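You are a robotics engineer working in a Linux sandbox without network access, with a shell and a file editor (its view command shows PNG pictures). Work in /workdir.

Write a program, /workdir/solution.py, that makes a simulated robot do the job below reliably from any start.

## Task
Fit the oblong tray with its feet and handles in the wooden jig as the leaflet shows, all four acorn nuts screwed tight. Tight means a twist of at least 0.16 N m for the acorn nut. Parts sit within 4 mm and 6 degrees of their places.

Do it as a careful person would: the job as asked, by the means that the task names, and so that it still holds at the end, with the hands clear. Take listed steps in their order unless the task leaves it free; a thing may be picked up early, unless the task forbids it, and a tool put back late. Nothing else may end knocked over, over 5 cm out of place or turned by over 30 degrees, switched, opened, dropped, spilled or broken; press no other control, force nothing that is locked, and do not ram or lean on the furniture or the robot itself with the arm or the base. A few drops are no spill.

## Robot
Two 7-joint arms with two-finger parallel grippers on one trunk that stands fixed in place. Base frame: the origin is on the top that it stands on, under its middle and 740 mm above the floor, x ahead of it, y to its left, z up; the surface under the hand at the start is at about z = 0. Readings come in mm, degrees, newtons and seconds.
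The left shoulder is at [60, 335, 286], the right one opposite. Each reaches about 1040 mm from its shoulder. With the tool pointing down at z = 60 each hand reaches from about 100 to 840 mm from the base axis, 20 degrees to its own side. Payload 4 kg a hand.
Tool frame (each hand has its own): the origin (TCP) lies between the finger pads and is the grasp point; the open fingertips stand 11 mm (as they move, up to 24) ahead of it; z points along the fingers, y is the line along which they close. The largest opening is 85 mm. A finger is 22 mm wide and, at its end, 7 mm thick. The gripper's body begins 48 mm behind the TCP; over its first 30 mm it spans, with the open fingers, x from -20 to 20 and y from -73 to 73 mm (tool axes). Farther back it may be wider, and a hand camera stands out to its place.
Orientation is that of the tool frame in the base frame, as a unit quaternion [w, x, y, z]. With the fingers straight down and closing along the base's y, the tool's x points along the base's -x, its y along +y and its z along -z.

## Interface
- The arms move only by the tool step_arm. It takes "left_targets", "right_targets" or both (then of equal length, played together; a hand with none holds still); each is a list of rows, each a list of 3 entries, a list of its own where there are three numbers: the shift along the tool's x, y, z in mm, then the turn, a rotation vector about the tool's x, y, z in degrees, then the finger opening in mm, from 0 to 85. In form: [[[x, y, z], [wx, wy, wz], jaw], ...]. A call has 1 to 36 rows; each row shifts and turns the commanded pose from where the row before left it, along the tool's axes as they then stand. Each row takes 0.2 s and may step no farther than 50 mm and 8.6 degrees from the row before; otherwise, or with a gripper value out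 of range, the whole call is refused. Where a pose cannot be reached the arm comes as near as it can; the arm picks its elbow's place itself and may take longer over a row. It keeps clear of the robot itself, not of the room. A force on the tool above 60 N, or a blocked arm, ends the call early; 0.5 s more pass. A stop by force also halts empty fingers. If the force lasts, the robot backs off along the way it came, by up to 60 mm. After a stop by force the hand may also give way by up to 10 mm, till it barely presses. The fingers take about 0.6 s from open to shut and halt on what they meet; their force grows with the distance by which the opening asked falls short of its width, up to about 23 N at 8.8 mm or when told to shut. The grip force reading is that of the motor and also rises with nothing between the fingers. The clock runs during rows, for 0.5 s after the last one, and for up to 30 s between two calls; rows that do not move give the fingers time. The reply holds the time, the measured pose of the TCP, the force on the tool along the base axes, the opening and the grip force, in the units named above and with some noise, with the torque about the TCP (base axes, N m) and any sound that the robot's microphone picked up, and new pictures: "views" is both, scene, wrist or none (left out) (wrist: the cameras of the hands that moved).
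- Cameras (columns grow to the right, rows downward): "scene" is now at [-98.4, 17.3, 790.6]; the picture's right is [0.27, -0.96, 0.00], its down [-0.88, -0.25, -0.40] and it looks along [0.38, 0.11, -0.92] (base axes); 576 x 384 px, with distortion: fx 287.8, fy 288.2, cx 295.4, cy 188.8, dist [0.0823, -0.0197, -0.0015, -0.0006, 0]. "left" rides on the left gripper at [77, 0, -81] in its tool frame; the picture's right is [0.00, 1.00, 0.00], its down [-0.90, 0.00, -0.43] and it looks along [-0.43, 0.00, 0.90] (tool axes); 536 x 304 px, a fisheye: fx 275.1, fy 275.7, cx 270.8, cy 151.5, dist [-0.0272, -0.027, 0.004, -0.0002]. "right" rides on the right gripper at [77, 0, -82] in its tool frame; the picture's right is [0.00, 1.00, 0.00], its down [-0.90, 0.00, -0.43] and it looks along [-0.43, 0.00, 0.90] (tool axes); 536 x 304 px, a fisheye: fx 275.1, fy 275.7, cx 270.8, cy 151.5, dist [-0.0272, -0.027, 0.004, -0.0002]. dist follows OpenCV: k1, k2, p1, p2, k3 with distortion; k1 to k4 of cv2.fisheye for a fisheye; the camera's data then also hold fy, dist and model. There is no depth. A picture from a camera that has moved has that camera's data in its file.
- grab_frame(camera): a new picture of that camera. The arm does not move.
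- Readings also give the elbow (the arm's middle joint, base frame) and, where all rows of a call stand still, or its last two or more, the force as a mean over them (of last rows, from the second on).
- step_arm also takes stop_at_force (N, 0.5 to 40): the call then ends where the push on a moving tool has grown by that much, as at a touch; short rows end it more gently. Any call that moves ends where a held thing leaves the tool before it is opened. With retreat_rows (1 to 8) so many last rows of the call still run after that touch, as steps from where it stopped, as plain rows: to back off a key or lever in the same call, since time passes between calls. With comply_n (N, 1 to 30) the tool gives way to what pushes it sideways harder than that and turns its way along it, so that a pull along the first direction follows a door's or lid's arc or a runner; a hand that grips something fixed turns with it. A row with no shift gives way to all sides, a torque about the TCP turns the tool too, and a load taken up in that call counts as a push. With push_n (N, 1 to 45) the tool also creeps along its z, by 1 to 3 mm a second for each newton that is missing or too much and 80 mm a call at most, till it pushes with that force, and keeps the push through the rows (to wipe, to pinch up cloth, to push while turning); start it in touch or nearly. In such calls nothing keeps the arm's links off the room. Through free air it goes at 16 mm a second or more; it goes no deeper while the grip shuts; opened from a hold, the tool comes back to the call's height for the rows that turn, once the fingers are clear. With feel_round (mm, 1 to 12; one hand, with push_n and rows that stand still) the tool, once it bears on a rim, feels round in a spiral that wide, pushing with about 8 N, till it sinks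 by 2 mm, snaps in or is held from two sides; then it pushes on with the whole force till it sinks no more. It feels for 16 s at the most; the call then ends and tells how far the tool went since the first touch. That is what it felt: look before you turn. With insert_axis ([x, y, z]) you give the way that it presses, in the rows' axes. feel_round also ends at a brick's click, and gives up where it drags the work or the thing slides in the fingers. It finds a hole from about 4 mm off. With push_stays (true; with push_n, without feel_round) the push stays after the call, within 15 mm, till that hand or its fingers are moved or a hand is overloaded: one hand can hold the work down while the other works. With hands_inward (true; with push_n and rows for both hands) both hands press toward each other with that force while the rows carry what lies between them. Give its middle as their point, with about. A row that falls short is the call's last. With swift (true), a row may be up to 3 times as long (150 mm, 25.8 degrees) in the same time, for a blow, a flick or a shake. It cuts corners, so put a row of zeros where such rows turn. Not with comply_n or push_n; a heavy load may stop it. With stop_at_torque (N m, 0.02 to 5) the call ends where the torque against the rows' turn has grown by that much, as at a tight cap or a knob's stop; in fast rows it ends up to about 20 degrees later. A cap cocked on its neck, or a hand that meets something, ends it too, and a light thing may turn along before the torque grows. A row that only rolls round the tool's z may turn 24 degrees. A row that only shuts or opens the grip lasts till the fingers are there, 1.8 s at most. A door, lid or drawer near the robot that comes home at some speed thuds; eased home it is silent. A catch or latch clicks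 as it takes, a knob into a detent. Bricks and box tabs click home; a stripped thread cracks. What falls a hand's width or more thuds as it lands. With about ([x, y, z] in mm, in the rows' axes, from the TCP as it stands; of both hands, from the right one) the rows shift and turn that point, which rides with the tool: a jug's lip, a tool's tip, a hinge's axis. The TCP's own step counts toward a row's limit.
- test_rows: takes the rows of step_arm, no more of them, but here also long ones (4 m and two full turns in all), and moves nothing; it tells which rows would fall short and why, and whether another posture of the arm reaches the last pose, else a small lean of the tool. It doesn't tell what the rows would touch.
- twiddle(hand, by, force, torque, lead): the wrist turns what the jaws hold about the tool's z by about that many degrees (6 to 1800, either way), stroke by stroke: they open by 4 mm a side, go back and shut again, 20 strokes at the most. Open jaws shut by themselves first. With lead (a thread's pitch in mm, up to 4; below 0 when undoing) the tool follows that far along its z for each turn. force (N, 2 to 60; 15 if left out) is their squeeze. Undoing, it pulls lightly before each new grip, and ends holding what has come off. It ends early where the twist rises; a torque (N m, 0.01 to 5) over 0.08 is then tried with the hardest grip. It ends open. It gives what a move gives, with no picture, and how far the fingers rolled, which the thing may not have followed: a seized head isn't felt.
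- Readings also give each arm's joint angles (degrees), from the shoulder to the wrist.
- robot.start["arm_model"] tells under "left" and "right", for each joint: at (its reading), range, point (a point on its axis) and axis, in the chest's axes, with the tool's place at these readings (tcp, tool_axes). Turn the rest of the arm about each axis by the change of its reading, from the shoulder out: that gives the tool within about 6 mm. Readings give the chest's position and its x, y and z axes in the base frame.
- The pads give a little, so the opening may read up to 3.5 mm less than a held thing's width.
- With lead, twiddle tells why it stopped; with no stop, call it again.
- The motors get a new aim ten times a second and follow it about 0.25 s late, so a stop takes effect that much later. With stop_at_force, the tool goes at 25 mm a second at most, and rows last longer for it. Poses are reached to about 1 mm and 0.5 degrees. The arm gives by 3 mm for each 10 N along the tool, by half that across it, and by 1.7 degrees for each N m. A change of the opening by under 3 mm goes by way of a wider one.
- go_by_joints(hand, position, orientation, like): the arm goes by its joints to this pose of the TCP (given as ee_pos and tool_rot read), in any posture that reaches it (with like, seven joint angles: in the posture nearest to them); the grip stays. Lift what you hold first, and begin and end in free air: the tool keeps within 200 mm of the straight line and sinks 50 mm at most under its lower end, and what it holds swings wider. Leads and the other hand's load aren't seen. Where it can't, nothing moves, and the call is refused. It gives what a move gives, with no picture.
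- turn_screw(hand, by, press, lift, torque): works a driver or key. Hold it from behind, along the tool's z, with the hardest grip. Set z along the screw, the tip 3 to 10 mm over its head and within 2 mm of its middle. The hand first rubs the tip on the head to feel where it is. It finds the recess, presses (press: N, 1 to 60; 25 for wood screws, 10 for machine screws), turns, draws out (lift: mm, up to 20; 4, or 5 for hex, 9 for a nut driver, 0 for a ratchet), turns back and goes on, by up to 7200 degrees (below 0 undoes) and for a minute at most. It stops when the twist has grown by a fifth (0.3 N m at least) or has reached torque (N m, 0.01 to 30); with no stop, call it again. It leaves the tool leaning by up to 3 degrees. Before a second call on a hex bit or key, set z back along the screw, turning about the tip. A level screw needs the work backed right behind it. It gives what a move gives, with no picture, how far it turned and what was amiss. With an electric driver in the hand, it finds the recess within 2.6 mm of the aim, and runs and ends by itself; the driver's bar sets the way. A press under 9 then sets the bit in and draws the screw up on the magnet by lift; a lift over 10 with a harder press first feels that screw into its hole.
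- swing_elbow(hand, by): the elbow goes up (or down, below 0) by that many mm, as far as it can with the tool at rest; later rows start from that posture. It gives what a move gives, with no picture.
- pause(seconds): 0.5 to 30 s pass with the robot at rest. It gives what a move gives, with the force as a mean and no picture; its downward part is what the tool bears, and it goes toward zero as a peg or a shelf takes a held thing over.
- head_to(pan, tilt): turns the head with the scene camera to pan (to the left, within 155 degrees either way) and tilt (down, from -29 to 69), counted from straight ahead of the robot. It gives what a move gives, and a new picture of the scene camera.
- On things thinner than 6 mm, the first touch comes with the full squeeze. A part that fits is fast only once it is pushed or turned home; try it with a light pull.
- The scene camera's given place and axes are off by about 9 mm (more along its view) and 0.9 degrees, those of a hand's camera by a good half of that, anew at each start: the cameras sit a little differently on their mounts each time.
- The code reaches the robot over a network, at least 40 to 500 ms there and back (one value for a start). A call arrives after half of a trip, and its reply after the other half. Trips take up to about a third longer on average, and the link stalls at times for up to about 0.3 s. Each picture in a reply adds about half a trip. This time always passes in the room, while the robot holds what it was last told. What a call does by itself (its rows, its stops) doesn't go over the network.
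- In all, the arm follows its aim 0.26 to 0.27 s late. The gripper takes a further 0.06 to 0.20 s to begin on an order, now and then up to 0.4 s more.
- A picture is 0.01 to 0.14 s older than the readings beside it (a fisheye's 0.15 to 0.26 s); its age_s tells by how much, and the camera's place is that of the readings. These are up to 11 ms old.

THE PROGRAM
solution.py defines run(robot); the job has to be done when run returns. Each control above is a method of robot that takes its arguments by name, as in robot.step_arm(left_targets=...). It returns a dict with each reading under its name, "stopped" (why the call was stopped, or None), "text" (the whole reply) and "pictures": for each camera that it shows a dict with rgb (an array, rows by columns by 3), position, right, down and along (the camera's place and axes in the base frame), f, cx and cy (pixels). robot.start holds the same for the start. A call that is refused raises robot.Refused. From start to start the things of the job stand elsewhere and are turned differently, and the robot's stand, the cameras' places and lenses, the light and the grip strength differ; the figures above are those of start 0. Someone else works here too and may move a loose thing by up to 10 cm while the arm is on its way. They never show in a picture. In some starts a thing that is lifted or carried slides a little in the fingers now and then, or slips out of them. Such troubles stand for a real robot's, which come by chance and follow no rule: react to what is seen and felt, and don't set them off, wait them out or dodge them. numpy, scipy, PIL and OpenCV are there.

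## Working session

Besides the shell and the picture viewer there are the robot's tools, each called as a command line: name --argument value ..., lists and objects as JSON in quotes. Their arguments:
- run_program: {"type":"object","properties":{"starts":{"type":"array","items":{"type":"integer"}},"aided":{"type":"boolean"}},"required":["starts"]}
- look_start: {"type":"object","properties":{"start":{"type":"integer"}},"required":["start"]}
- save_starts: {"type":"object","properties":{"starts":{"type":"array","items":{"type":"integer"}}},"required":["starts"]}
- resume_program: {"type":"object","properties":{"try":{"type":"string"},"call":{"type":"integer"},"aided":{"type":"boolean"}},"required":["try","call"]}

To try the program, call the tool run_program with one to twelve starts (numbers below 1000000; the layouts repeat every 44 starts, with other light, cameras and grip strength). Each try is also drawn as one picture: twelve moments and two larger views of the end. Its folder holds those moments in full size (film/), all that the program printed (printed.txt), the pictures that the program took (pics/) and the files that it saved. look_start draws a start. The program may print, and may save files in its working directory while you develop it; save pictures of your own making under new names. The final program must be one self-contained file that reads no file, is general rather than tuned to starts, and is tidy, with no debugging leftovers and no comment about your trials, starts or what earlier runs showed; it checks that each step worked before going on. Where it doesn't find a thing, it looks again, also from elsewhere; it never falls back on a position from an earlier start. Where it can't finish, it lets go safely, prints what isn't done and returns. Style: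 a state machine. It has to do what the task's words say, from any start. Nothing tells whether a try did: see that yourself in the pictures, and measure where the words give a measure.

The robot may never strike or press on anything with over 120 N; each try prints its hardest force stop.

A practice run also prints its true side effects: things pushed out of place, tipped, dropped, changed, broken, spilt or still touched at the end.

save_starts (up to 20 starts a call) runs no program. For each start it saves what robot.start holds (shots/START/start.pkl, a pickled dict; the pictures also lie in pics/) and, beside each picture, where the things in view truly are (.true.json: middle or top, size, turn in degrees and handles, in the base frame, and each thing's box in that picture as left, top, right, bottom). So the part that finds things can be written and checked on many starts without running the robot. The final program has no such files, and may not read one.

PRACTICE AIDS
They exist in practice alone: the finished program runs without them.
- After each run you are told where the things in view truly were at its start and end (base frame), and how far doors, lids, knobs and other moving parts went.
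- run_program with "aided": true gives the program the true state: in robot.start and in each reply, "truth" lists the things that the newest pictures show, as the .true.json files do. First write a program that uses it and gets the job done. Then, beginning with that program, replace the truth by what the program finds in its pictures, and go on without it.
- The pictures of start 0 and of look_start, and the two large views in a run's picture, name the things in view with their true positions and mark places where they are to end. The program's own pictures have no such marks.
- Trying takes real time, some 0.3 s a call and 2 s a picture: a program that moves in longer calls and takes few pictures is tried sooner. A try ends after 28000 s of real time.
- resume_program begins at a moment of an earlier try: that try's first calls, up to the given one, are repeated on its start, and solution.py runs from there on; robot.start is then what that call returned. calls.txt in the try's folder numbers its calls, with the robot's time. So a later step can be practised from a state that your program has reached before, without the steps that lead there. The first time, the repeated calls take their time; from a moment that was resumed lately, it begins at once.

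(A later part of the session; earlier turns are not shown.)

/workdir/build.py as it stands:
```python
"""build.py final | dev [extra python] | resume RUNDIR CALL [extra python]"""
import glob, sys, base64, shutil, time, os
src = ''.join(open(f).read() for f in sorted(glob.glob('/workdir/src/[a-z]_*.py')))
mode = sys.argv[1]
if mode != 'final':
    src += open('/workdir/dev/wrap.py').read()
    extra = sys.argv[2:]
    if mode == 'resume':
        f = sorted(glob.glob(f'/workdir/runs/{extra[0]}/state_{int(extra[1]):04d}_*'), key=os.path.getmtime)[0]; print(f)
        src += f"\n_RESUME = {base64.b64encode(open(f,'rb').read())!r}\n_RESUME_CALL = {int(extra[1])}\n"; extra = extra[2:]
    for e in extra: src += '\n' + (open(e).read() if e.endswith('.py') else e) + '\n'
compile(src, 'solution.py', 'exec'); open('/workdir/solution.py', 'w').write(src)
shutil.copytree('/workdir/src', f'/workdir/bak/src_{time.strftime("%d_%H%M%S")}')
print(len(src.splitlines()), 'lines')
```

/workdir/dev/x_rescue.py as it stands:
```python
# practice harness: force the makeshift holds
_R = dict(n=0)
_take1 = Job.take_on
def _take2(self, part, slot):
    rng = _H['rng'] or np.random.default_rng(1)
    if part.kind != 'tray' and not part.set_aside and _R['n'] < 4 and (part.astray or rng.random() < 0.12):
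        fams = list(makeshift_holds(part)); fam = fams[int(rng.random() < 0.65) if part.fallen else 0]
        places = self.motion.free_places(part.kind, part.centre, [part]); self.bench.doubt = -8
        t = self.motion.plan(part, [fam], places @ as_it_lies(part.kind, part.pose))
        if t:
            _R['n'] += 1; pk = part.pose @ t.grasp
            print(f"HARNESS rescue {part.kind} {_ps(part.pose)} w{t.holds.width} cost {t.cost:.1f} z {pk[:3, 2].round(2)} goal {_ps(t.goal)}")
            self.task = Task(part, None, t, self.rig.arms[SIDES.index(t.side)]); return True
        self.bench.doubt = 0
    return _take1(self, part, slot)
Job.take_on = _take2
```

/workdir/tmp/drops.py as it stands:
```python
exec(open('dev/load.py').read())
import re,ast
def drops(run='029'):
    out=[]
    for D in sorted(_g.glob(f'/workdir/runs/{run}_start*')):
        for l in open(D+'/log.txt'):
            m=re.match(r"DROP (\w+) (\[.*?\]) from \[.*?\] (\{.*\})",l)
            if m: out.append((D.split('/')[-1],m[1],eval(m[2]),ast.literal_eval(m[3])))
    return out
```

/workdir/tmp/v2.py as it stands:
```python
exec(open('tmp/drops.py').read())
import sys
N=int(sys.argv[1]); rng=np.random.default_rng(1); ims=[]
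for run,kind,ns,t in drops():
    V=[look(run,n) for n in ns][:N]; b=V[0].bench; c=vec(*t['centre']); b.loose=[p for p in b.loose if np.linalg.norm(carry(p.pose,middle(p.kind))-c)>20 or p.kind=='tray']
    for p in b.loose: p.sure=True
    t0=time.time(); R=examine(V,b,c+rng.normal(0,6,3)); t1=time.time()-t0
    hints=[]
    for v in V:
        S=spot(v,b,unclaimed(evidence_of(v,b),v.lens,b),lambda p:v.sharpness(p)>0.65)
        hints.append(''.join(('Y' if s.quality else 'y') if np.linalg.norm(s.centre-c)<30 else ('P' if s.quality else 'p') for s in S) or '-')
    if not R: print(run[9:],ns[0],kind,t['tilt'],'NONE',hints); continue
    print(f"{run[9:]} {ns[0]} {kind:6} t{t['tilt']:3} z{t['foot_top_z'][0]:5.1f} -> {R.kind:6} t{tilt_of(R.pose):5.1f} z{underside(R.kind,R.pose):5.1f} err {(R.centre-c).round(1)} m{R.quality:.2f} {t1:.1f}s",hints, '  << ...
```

```bash
cd /workdir && cat src/h_plan.py src/c_body.py src/f_find.py
```

```text
# ---------------------------------------------------------------- planning the arms' ways

CAMERA = shift(77, 0, -81.5) @ turn(y=-25.5)    # in the tool frame; it looks along its z
MAST_BEARING = 107.0                            # from a shoulder, inward
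CLUTTER = 68.0      # whatever lies about unseen is lower than this
BATCH = 32          # how many poses are checked at once


def stance_of(side, tool):
    """A tool pose in terms that blend well: the wrist's bearing and distance, the tool's height, spin and lean."""
    reach = wrist_of(tool) - SHOULDER[side]
    bearing = np.degrees(np.arctan2(reach[1], reach[0]))
    *_, z, w = Rotation.from_matrix((tool @ DOWN)[:3, :3]).as_quat()
    yaw = 2 * np.degrees(np.arctan2(z, w))
    lean = twist_between(np.eye(4), turn(z=-yaw) @ tool @ DOWN)[3:5]
    roll = 180 - posture(side, tool)[0][6]
    return vec(bearing, np.hypot(*reach[:2]), tool[2, 3], roll + wrapped(OUTWARD[side] * (yaw - bearing) - roll), *lean)


def tools_at(side, stances):
    """The tool poses for stances, with the wrist kept within the arm's span."""
    bearing, distance, height, spin = stances.T[:4]
    axes = (Rotation.from_euler('z', bearing + OUTWARD[side] * spin, degrees=True)
            * Rotation.from_rotvec(np.c_[stances[:, 4:], 0 * spin], degrees=True)).as_matrix() @ DOWN[:3, :3]
    rise = height - HAND * axes[:, 2, 2] - SHOULDER[side][2]
    distance = np.clip(distance, *(np.sqrt(np.maximum(span ** 2 - rise ** 2, 0)) for span in SPAN))
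    reach = np.c_[distance * np.cos(np.radians(bearing)), distance * np.sin(np.radians(bearing)), rise]
    tools = np.tile(np.eye(4), (len(stances), 1, 1))
    tools[:, :3, :3], tools[:, :3, 3] = axes, SHOULDER[side] + reach + HAND * axes[:, :, 2]
    return tools


def travelled(tools):
    """How far along a way each of its poses lies, in rows at full speed."""
    steps = np.linalg.norm(np.diff(tools[:, :3, 3], axis=0), axis=1)
    turns = Rotation.from_matrix(tools[1:, :3, :3] @ np.swapaxes(tools[:-1, :3, :3], 1, 2)).magnitude()
    return np.r_[0, np.cumsum(np.maximum(steps / 42, np.degrees(turns) / 7.6))]


def sweep(side, stances, pace):
    """Tool poses from the first stance by way of the others, `pace` rows apart."""
    way = [stances[0]]
    for start, end in zip(stances, stances[1:]):
        shares = np.linspace(0, 1, 25)
        run = travelled(tools_at(side, start + (end - start) * shares[:, None]))
        shares = np.interp(np.linspace(0, run[-1], int(np.ceil(run[-1] / pace - 0.01)) + 1), run, shares)
        way += list(start + (end - start) * shares[1:, None])
    return tools_at(side, np.array(way))


def swing(tools, tool):
    """The cost of the turn from one tool pose to each of the others."""
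    return 0.15 * Rotation.from_matrix(tools[:, :3, :3] @ tool[:3, :3].T).magnitude()


def strain(side, tools):
    """How near the poses bring the arm to its limits: 0 when at ease, infinite when beyond them."""
    joints = posture(side, tools)[0]
    spare = np.minimum(joints - JOINT_LOW, JOINT_HIGH - joints)[..., [0, 1, 4, 5, 6]].min(-1)
    span = np.linalg.norm(wrist_of(tools) - SHOULDER[side], axis=-1)
    spare = np.minimum(spare, np.minimum(span - SPAN[0], SPAN[1] - span) + 0.01)
    return np.where(spare < 0, np.inf, ramp(spare, 30, 0) ** 2)


@lru_cache(maxsize=None)
def part_balls(kind):
    return np.vstack([carry_balls(frame, balls_in(np.array([-half, half])))
                      for frame, half in ([block((-140, -92, 0), (140, 92, 24))] if kind == 'tray' else BLOCKS[kind])])


@dataclass
class Load:
    """A part in the fingers."""
    kind: str
    pose: np.ndarray    # in the tool frame
    width: float


def tool_balls(jaw, load=None):
    """Balls on the tool: the hand and what it holds."""
    balls = hand_balls(round(jaw))
    return np.vstack([balls, carry_balls(load.pose, part_balls(load.kind))]) if load else balls


def lowest(tool, balls):
    return np.min(carry_balls(tool, balls) @ (0, 0, 1, -1))


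def clearance(balls, others):
    return np.min(cdist(balls[:, :3], others[:, :3]) - balls[:, 3:] - others[:, 3])


class Space:
    """The room that one arm has to move in."""

    def __init__(self, side, blocks, robot_balls):
        self.side, self.robot_balls = side, robot_balls
        self.frames, self.halves = blocks

    def to_blocks(self, balls, chosen=slice(None), skim=False):
        """From each ball to each block; with `skim`, a fingertip that stays above a block counts as well clear."""
        frames, halves = self.frames[chosen], self.halves[chosen]
        axes, radii = frames[:, :3, :3], balls[..., 3:]
        origins = (frames[:, None, :3, 3] @ axes)[:, 0]
        local = (balls[..., :3] @ np.hstack(axes)).reshape(balls.shape[:-1] + (-1, 3)) - origins
        beyond = np.maximum(np.abs(local) - halves, 0)
        distances = np.sqrt(np.einsum('...k,...k', beyond, beyond)) - radii
        return distances + 9 * ((beyond[..., 2] > radii + 0.5) & (radii < 5)) if skim else distances

    def room(self, tools, balls, skim=False):
        """For each tool pose, the least distance from the arm, with these balls on its tool, to anything else."""
        if len(tools) > BATCH:
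            return np.concatenate([self.room(tools[n:n + BATCH], balls, skim) for n in range(0, len(tools), BATCH)])
        hand = carry_balls(tools, balls)
        links = link_balls(self.side, posture(self.side, tools)[1], wrist_of(tools))
        near = self.to_blocks(np.c_[tools[:, :3, 3], np.full(len(tools), 280)]).min(0) < 0
        large = self.halves.max(1) > 150
        outer = np.concatenate([hand, links[:, 9:]], 1)
        between = cdist(outer[..., :3].reshape(-1, 3), self.robot_balls[:, :3]) - self.robot_balls[:, 3]
        return np.min([self.to_blocks(hand, near | large, skim).min((1, 2)),
                       self.to_blocks(links[:, 3:], large).min((1, 2)),
                       np.min(between.min(1).reshape(outer.shape[:2]) - outer[..., 3], 1)], 0)

    def cost(self, stops, balls):
        """How awkward each candidate is, infinite if it can't be done; stops[n, k] is its k-th pose."""
        costs = strain(self.side, stops).max(1)
        able = np.isfinite(costs)
        if able.any():
            room = self.room(stops[able].reshape(-1, 4, 4), balls, skim=True).reshape(-1, stops.shape[1]).min(1)
            costs[able] += np.where(room < 0.5, np.inf, 3 * ramp(room, 9, 0) ** 2)
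        return costs

    def blindness(self, tools, target):
        """For each tool pose, 1 if something stands between its camera and the target, else 0."""
        sight = balls_along((tools @ CAMERA)[..., :3, 3], target, 6, 12)[..., :-1, :]
        near = self.to_blocks(np.r_[target, 250]) < 0
        return 1.0 * (self.to_blocks(sight, near).min((-2, -1)) < 0)

    def passable(self, stances, balls, needed):
        tools = sweep(self.side, stances, 0.3)
        joints = posture(self.side, tools)[0]
        low, high = np.minimum(JOINT_LOW - 3, joints[0] - 1), np.maximum(JOINT_HIGH + 3, joints[0] + 1)
        return (np.all((joints > low) & (joints < high)) and np.all(np.abs(np.diff(joints, axis=0)) < 25)
                and self.room(tools, balls).min() > needed)

    def detours(self, first, last, level):
        """Stances to pass between two others: none, nearer in or further out, or tucked in past the camera's mast."""
        yield []
        for distance in (420, 560, 330):
            yield [vec(stance[0], distance, *stance[2:4], *stance[4:] * level) for stance in (first, last)]
        inward = -OUTWARD[self.side]
        behind = [inward * stance[0] > MAST_BEARING for stance in (first, last)]
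        for spin in (90, 270) if behind[0] != behind[1] and not level else ():
            yield [vec(inward * (MAST_BEARING + (33 if end else -40)), 220, 200, spin, 0, 0) for end in behind]

    def way_out(self, tool, balls, height):
        """The stance to which the tool can rise, straight up or along its fingers, to clear that height; or None."""
        stance, rise = stance_of(self.side, tool), max(0, height - lowest(tool, balls))
        needed = min(0.5, self.room(tool[None], balls)[0] - 1.5)
        ends = stance + (0, 0, rise, 0, 0, 0), stance_of(self.side, tool @ shift(z=rise / min(tool[2, 2], -0.5)))
        return next((end for end in ends if self.passable([stance, end], balls, needed)), None)

    def routes(self, start, end, balls, level):
        """Free routes between two tool poses, as stances: up, across and down; `level` keeps the tool's lean."""
        least = min(1, self.room(start[None], balls)[0] - 1.5)
        for lift in (0, 45, 110) if level else (0, 45, 110, 200, 300):
            first, last = (self.way_out(tool, balls, CLUTTER + lift) for tool in (start, end))
            if first is None or last is None:
                return
            tops = self.room(tools_at(self.side, np.array([first, last])), balls)
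            for detour in self.detours(first, last, level):
                if self.passable([first, *detour, last], balls, np.clip(tops.min() - 1, least, 8)):
                    yield [stance_of(self.side, start), first, *detour, last, stance_of(self.side, end)]

    def bears(self, tools, elbows, load=None):
        """Whether the arm, with its elbow there, keeps off the room, and well off a tray that it carries."""
        links = link_balls(self.side, elbows, wrist_of(tools))
        room = self.to_blocks(links[:, 3:], self.halves.max(1) > 150).min((1, 2))
        if room.min() < min(4, room[0] - 1.5):
            return False
        if load is not None and load.kind == 'tray':
            rims = carry_balls(tools @ load.pose, np.c_[oval(143, 94, 12, 24), np.full(24, 14)])
            room = vec(*[clearance(rim, own[:13]) for rim, own in zip(rims, links)])
            return room.min() > min(35, room[0] - 3, room[-1] - 3)
        return True

    def ways(self, joints, start, end, jaw, load=None):
        """Free ways from a posture to a tool pose: the rows' poses, and the joints at the end."""
        tray = load is not None and load.kind == 'tray'
        for route in itertools.islice(self.routes(start, end, tool_balls(jaw, load), tray), 8):
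            way = np.array([start, *sweep(self.side, route, 0.5 if tray else 1)[1:-1], end])
            elbows, final = trace(self.side, joints, way)
            if self.bears(way, elbows, load):
                yield list(way[1:]), final


def viewpoints(target, distances, yaws, elevations=(64.5, 52, 77, 40)):
    """Tool poses whose camera looks at the target, and how far each is from the first choices."""
    choices = list(itertools.product(enumerate(distances), enumerate(elevations), yaws))
    tools = [shift(*target) @ turn(z=yaw) @ turn(y=elevation - 90) @ DOWN @ shift(z=-distance) @ inverse(CAMERA)
             for (_, distance), (_, elevation), yaw in choices]
    return np.array(tools), np.array([0.8 * far + 0.5 * steep for (far, _), (steep, _), _ in choices])


# ---------------------------------------------------------------- the robot's body

SIDES = ('left', 'right')
OUTWARD = {'left': 1, 'right': -1}
SHOULDER = {side: vec(60, 330 * OUTWARD[side], 286) for side in SIDES}
UPPER_ARM, FOREARM, HAND = 420.8, 314.3, 309.6
SPAN = (256.0, 725.0)                       # from the shoulder to the wrist
JOINT_LOW = vec(-170, -120, -1, 2, -165, 14, -168)
JOINT_HIGH = vec(170, 120, 1, 144, 165, 115, 168)
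DOWN = np.diag([-1.0, 1.0, -1.0, 1.0])      # the tool, pointing down and closing along y
OPEN = 85.0


def wrapped(angle, period=360.0):
    return (angle + period / 2) % period - period / 2


def wrist_of(tools):
    return tools[..., :3, 3] - HAND * tools[..., :3, 2]


def posture(side, tools):
    """Joint angles and elbow's place for tool poses, with the elbow at its highest."""
    reach = wrist_of(tools) - SHOULDER[side]
    bearing = np.arctan2(reach[..., 1], reach[..., 0])
    cosine = (np.sum(reach ** 2, -1) - UPPER_ARM ** 2 - FOREARM ** 2) / (2 * UPPER_ARM * FOREARM)
    bend = np.arccos(np.clip(cosine, -1, 1))
    lean = (np.arctan2(np.hypot(reach[..., 0], reach[..., 1]), reach[..., 2])
            - np.arctan2(FOREARM * np.sin(bend), UPPER_ARM + FOREARM * np.cos(bend)))

    def heading(slope):
        return np.stack([np.sin(slope) * np.cos(bearing), np.sin(slope) * np.sin(bearing), np.cos(slope)], -1)

    forearm, under = heading(lean + bend), heading(lean + bend + np.pi / 2)
    wrist = np.stack([under, np.cross(forearm, under), forearm], -2) @ tools[..., :3, :3]
    sign = OUTWARD[side]
    joints = np.stack([-sign * bearing, lean, 0 * lean, bend,
                       sign * np.arctan2(wrist[..., 1, 2], wrist[..., 0, 2]),
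                       np.arccos(np.clip(wrist[..., 2, 2], -1, 1)),
                       np.pi + sign * np.arctan2(wrist[..., 2, 1], -wrist[..., 2, 0])], -1)
    return wrapped(np.degrees(joints)), SHOULDER[side] + UPPER_ARM * heading(lean)


def forward(side, joints):
    """For joint angles: the tool's pose, the elbow's place, and the tool's twist for a degree of each joint."""
    sign = OUTWARD[side]
    own_axes = np.array([(0, 0, -sign), *[(0, 1, 0), (0, 0, sign)] * 3])
    pose, points, axes = shift(*SHOULDER[side]), [], []
    angles = joints - vec(0, 0, 0, 0, 0, 0, 180)
    for axis, angle, length in zip(own_axes, angles, (0, 0, UPPER_ARM, 0, FOREARM, 0, HAND)):
        points.append(place(pose))
        axes.append(pose[:3, :3] @ axis)
        pose = pose @ turn(*axis * angle) @ shift(z=length)
    return pose, points[3], np.c_[np.radians(np.cross(axes, place(pose) - points)), axes].T


def trace(side, joints, tools):
    """The elbow's places along a way and the joints at its end; the robot turns its joints as little as it can."""
    elbows = []
    for tool in np.repeat(tools, 2, 0):
        pose, elbow, slopes = forward(side, joints)
        joints = joints + slopes.T @ np.linalg.solve(slopes @ slopes.T + 0.002 * np.eye(6), twist_between(pose, tool))
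        elbows.append(elbow)
    return np.array(elbows[1::2]), joints


def finger_blocks(jaw):
    """Both fingers as blocks in the tool frame; the tips move forward as they close."""
    half = jaw / 2
    joint = np.sqrt(57.5 ** 2 - (half - 5.7) ** 2) - 77.5
    finger = [((-11, 11), (half, half + 7), (joint + 25, joint + 44.5)),
              ((-11, 11), (half, half + 12), (joint + 5, joint + 25)),
              ((-14, 14), (half, half + 31), (joint - 17, joint + 5)),
              ((-18, 18), (half + 8, max(half + 31, 60)), (-80, joint - 15))]
    return [box(xs, sign * vec(*ys), zs) for xs, ys, zs in finger for sign in (1, -1)]


def balls_in(points):
    """Balls (x, y, z, radius) that fill the bounding box of the points."""
    low, high = points.min(0), points.max(0)
    radius = max(np.min(high - low) / 2, 3.0)
    rows = [np.linspace(a + radius, b - radius, int(np.ceil((b - a) / (2 * radius) - 0.1))) if b - a > 2.2 * radius
            else [(a + b) / 2] for a, b in zip(low, high)]
    return np.array([(*centre, 1.12 * radius) for centre in itertools.product(*rows)])


def balls_along(start, end, radius, count):
    steps = np.linspace(0, 1, count)[:, None]
    centres = np.asarray(start)[..., None, :] * (1 - steps) + np.asarray(end)[..., None, :] * steps
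    return np.concatenate([centres, np.full(centres.shape[:-1] + (1,), float(radius))], -1)


def carry_balls(poses, balls):
    centres = balls[:, :3] @ np.swapaxes(poses[..., :3, :3], -1, -2) + poses[..., None, :3, 3]
    return np.concatenate([centres, np.broadcast_to(balls[:, 3:], centres.shape[:-1] + (1,))], -1)


@lru_cache(maxsize=None)
def hand_balls(jaw):
    blocks = finger_blocks(jaw) + [box((-20, 20), (-42, 42), (-105, -48)), box((-54, -20), (-18, 18), (-120, -84)),
                                   box((64, 99), (-18, 18), (-116, -82)), box((30, 83), (-45, 45), (-175, -135))]
    return np.vstack([balls_in(block) for block in blocks] + [balls_along((0, 0, -125), (0, 0, -HAND), 46, 6)])


def link_balls(side, elbow, wrist):
    return np.concatenate([balls_along(SHOULDER[side], elbow, 64, 9), balls_along(elbow, wrist, 48, 8)], -2)


TRUNK = np.vstack([balls_along((-30, 0, 115), (-95, 0, 600), 28, 14), balls_along((-55, 0, 100), (48, 0, 100), 34, 4),
                   balls_along((0, 0, 20), (0, 0, 50), 56, 2)]
                  + [balls_along(SHOULDER[side] * (1, 1, 0), SHOULDER[side], 54, 8) for side in SIDES]
                  + [np.r_[SHOULDER[side], 82] for side in SIDES])


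# ---------------------------------------------------------------- finding the large things

CELL = 8.0
FLOOR_PLAN = np.stack(np.meshgrid(np.arange(-400, 1400, CELL), np.arange(-1000, 1000, CELL), indexing='ij'), -1)
BORDER = 36     # cells
FLAT = vec(20, 20, 0, 0, 0, 6)      # the slack of a thing that rests on a level surface


def frame_points(half_x, half_y, z, count=9):
    steps = np.linspace(-1, 1, count)
    return np.vstack([box(half_x * steps, (-half_y, half_y), (z,)), box((-half_x, half_x), half_y * steps[1:-1], (z,))])


# What each thing looks like: kinds of stuff, and the points where each shows.
LOOKS = {
    'jig': [('pine', frame_points(125, 70, JIG_TOP)), ('pine', frame_points(70, 35, JIG_TOP, 5)),
            ('wood', frame_points(152, 97, JIG_TOP))],
    'tray': [('steel', oval(136, 86, 20, 32)), ('steel', oval(90, 50, 20, 16)), ('wood', oval(168, 118, 20, 32))],
    'leaflet': [('paper', sheet_points(np.linspace(-170, 170, 7), (70, 130, 190, 250))),
                ('paper', np.vstack([sheet_points(np.linspace(-196, 196, 9), (12,)),
                                     sheet_points((-196, 196), (70, 130))])),
                ('wood', box(np.linspace(-196, 196, 9), (-112,), (0,))),
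                ('wood', np.vstack([sheet_points((-228, 228), (12, 70)), box((-240, 240), (-90, -50), (0,))]))],
}


def floor_plan(view, image, z):
    return view.sample(image, np.dstack([FLOOR_PLAN, np.full(FLOOR_PLAN.shape[:2], z)]))


def cells_near(centre, radius):
    return np.linalg.norm(FLOOR_PLAN - centre[:2], axis=-1) < radius


def plan_value(plan, points):
    cells = np.round((np.asarray(points)[..., :2] - FLOOR_PLAN[0, 0]) / CELL)
    cells = np.clip(cells, 0, vec(*plan.shape) - 1).astype(int)
    return plan[cells[..., 0], cells[..., 1]]


def find_table(view):
    """For each cell of the floor plan, how far it lies inside the edge of the table that the robot stands on."""
    wood = (floor_plan(view, view.likeness('wood'), 0) > 0.5).astype(np.uint8)
    _, patches = cv2.connectedComponents(cv2.morphologyEx(wood, cv2.MORPH_OPEN, np.ones((4, 4), np.uint8)))
    ours = np.isin(patches, patches[cells_near(vec(300, 0), 560)]) & (patches > 0)
    top = np.zeros_like(wood)
    cv2.fillConvexPoly(top, cv2.convexHull(np.argwhere(ours)[:, ::-1].astype(np.int32)), 1)
    top[[0, -1]] = top[:, [0, -1]] = 0
    return cv2.distanceTransform(top, cv2.DIST_L2, 5) * CELL


def search(view, kind, allowed):
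    """Where, among the allowed cells, the view looks most like that thing standing on the table; None if nowhere."""
    plans = {(stuff, z): np.pad(floor_plan(view, view.likeness(stuff) - 0.4, z), BORDER) + 0.4
             for stuff, z in {(stuff, z) for stuff, points in LOOKS[kind] for z in points[:, 2]}}
    (top, left), (bottom, right) = np.argwhere(allowed).min(0), np.argwhere(allowed).max(0) + 1
    best, pose = 0.15, None
    for yaw in range(0, 360 if kind == 'leaflet' else 180, 5):
        scores = allowed[top:bottom, left:right].astype(np.float32)
        for stuff, points in LOOKS[kind]:
            cells = np.round(carry(turn(z=yaw), points)[:, :2] / CELL).astype(int) + BORDER
            scores *= sum(plans[stuff, z][top + i:bottom + i, left + j:right + j]
                          for (i, j), z in zip(cells, points[:, 2])) / len(points)
        scores = cv2.blur(scores, (3, 3))
        row, column = np.unravel_index(np.argmax(scores), scores.shape)
        if scores[row, column] > best:
            best, pose = scores[row, column], upright(*FLOOR_PLAN[top + row, left + column], 0, yaw)
    if pose is None:
        return None
    return fit(kind, pose, [view], FLAT, (14, 8, 5, 3, 2, 1.5) if view.lens.fisheye else (6, 4, 3, 2, 1.5))


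def find_wall(view, jig, leaflet):
    """The table's edge behind the leaflet, where the wall stands: a pose whose y points into the wall."""
    yaw = yaw_of(jig) + 90 * round(wrapped(yaw_of(leaflet) - yaw_of(jig)) / 90)
    along = upright(*place(leaflet), yaw)
    depths = np.arange(40, 400, 4.0)
    points = carry(along, np.stack(np.meshgrid(np.arange(-800, 800, 8.0), depths, [0.0]), -1)[:, :, 0])
    wood = view.sample(view.likeness('wood'), points)
    other = view.sample(1 - view.likeness('wood'), points)
    edge = along @ shift(y=depths[2:-2][np.argmax(np.sum(wood[:-4] * other[4:], 1))])
    return edge @ shift(y=max(0, np.max(carry(inverse(edge), list(SHOULDER.values()))[:, 1]) + 75))


def behind_leaflet(leaflet, eye, points):
    """Whether the leaflet hides the points from the eye."""
    sheet = inverse(leaflet @ SHEET)
    eye, points = carry(sheet, eye), carry(sheet, points)
    share = eye[1] / (eye[1] - points[..., 1] + 1e-9)
    crossing = eye + (points - eye) * share[..., None]
    return ((share > 0) & (share < 1.02) & np.all(np.abs(crossing[..., [0, 2]]) < SHEET_HALF + 12, -1)
            | (np.abs(points[..., 0]) < SHEET_HALF[0] + 12) & (points[..., 1] > 0) & (points[..., 2] > -SHEET_HALF[1]))
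```

```bash
cd /workdir && python3 tmp/v2.py 3 | awk '{print $3,$4,$5,$8,$9,$10,$11,$12,$13,$14,$15,$16,$17,$18,$19}' | head -40; python3 build.py dev dev/x_slip2.py dev/x_rescue.py "PATIENCE = 2900"; free -m
```

```text
foot t 0 -> foot t 0.0 z 18.0 err [ 0.7 -0.7 -0.5] m0.89
foot t 0 -> foot t 0.0 z 0.0 err [ 0.6 -0.5 -0.5] m0.88
nut t 0 -> nut t 0.0 z 3.0 err [ 0.8 -0.5 -0.5] m0.96
handle t 70 -> handle t 69.0 z -1.5 err [ 0.3 -1.8 -1.5] m0.72
nut t 51 -> nut t 52.3 z 9.7 err [ 0.7 -0.1 -1.1] m0.77
foot t 90 -> foot t 90.0 z 0.0 err [ 1.1 1.4 -0.6] m0.80
handle t 95 -> handle t 95.5 z -0.0 err [ 1.5 0.1 -0.1] m0.64
foot t 90 -> foot t 90.0 z 0.0 err [ 0.9 0.3 -0.6] m0.80
nut t 0 -> nut t 0.0 z 0.0 err [ 0.8 0.4 -0.5] m0.99
foot t 90 -> foot t 90.0 z 0.0 err [-0.9 -0.4 -0.6] m0.82 1.5s
nut t119 z-10.0 t119.0 z 0.6 err [-0.9 1.1 0.2] m0.94 1.3s ['Y', 'Y', 'Y']
foot t 90 -> foot t 90.0 z 18.0 err [-1.6 -0. -0.6] m0.86 1.2s
foot t 37 -> foot t 36.1 z 12.0 err [-1.2 0.3 -0.6] m0.76 1.3s
handle t120 z handle t122.8 z -3.0 err [ 0.2 1.2 -2.1] m0.73 1.7s ['Y',
foot t 90 -> foot t 90.0 z 18.0 err [ 1.5 -1.3 -0.6] m0.78
foot t 0 -> foot t 0.0 z 18.0 err [ 1.1 -0.7 -0.5] m0.98
nut t 90 -> nut t 89.0 z -0.1 err [ 1.1 -0.4 -0.1] m0.90
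nut t 90 -> nut t 89.0 z -0.1 err [ 3.9 3.8 -0.1] m0.85
handle t 0 -> handle t 0.0 z 16.3 err [ 0.8 -1.4 -0.7] m0.93
foot t 90 -> foot t 90.0 z 0.0 err [ 0.1 -1.2 -0.6] m0.80
nut t 90 -> nut t 89.0 z 2.9 err [ 0.1 -1.1 -0.1] m0.82
handle t 0 -> handle t 0.0 z 16.3 err [ 0.7 -1.1 -0.7] m0.73
nut t 0 -> nut t 0.0 z 3.0 err [ 0.9 -1. -0.5] m0.93
foot t 0 -> foot t 0.0 z 18.0 err [ 0.3 1.3 -0.5] m0.92
foot t 90 -> foot t 90.0 z 0.0 err [-1.3 1.1 -0.6] m0.89 1.4s
handle t 0 -> handle t 0.0 z -1.7 err [ 0.1 0.7 -0.7] m0.85
nut t119 z nut t119.0 z 0.6 err [0.2 1.2 0.2] m0.94 1.4s ['Yp', 'Yp',
nut t 90 -> nut t 90.5 z -2.2 err [ 0. 0.9 -2.5] m0.80
foot t 90 -> foot t 90.0 z 0.0 err [-1.5 1.1 -0.6] m0.78 1.7s
handle t 95 -> handle t 91.6 z -2.2 err [ 0.4 0.7 -0.8] m0.76
nut t 90 -> nut t 89.0 z -0.1 err [-0.4 0.3 -0.1] m0.82 1.6s
handle t 0 -> handle t 0.0 z 1.3 err [-0. 1.3 -0.7] m0.77 1.6s
foot t 0 -> foot t 0.0 z 0.0 err [-0.8 0.9 -0.5] m0.92 1.3s
nut t 90 -> nut t 89.0 z 17.9 err [-1.4 1.2 -0.1] m0.92 1.4s
nut t 90 -> nut t 89.0 z -0.1 err [-1.2 0.9 -0.1] m0.91 1.5s
foot t 90 -> foot t 90.0 z 0.0 err [-1.4 1.1 -0.6] m0.86 1.3s
nut t 0 -> nut t 0.0 z 3.0 err [-0.5 0.2 -0.5] m0.95 1.3s
2564 lines
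               total        used        free      shared  buff/cache   available
Mem:            3984         392        3291          13         548        3592
Swap:              0           0           0
```

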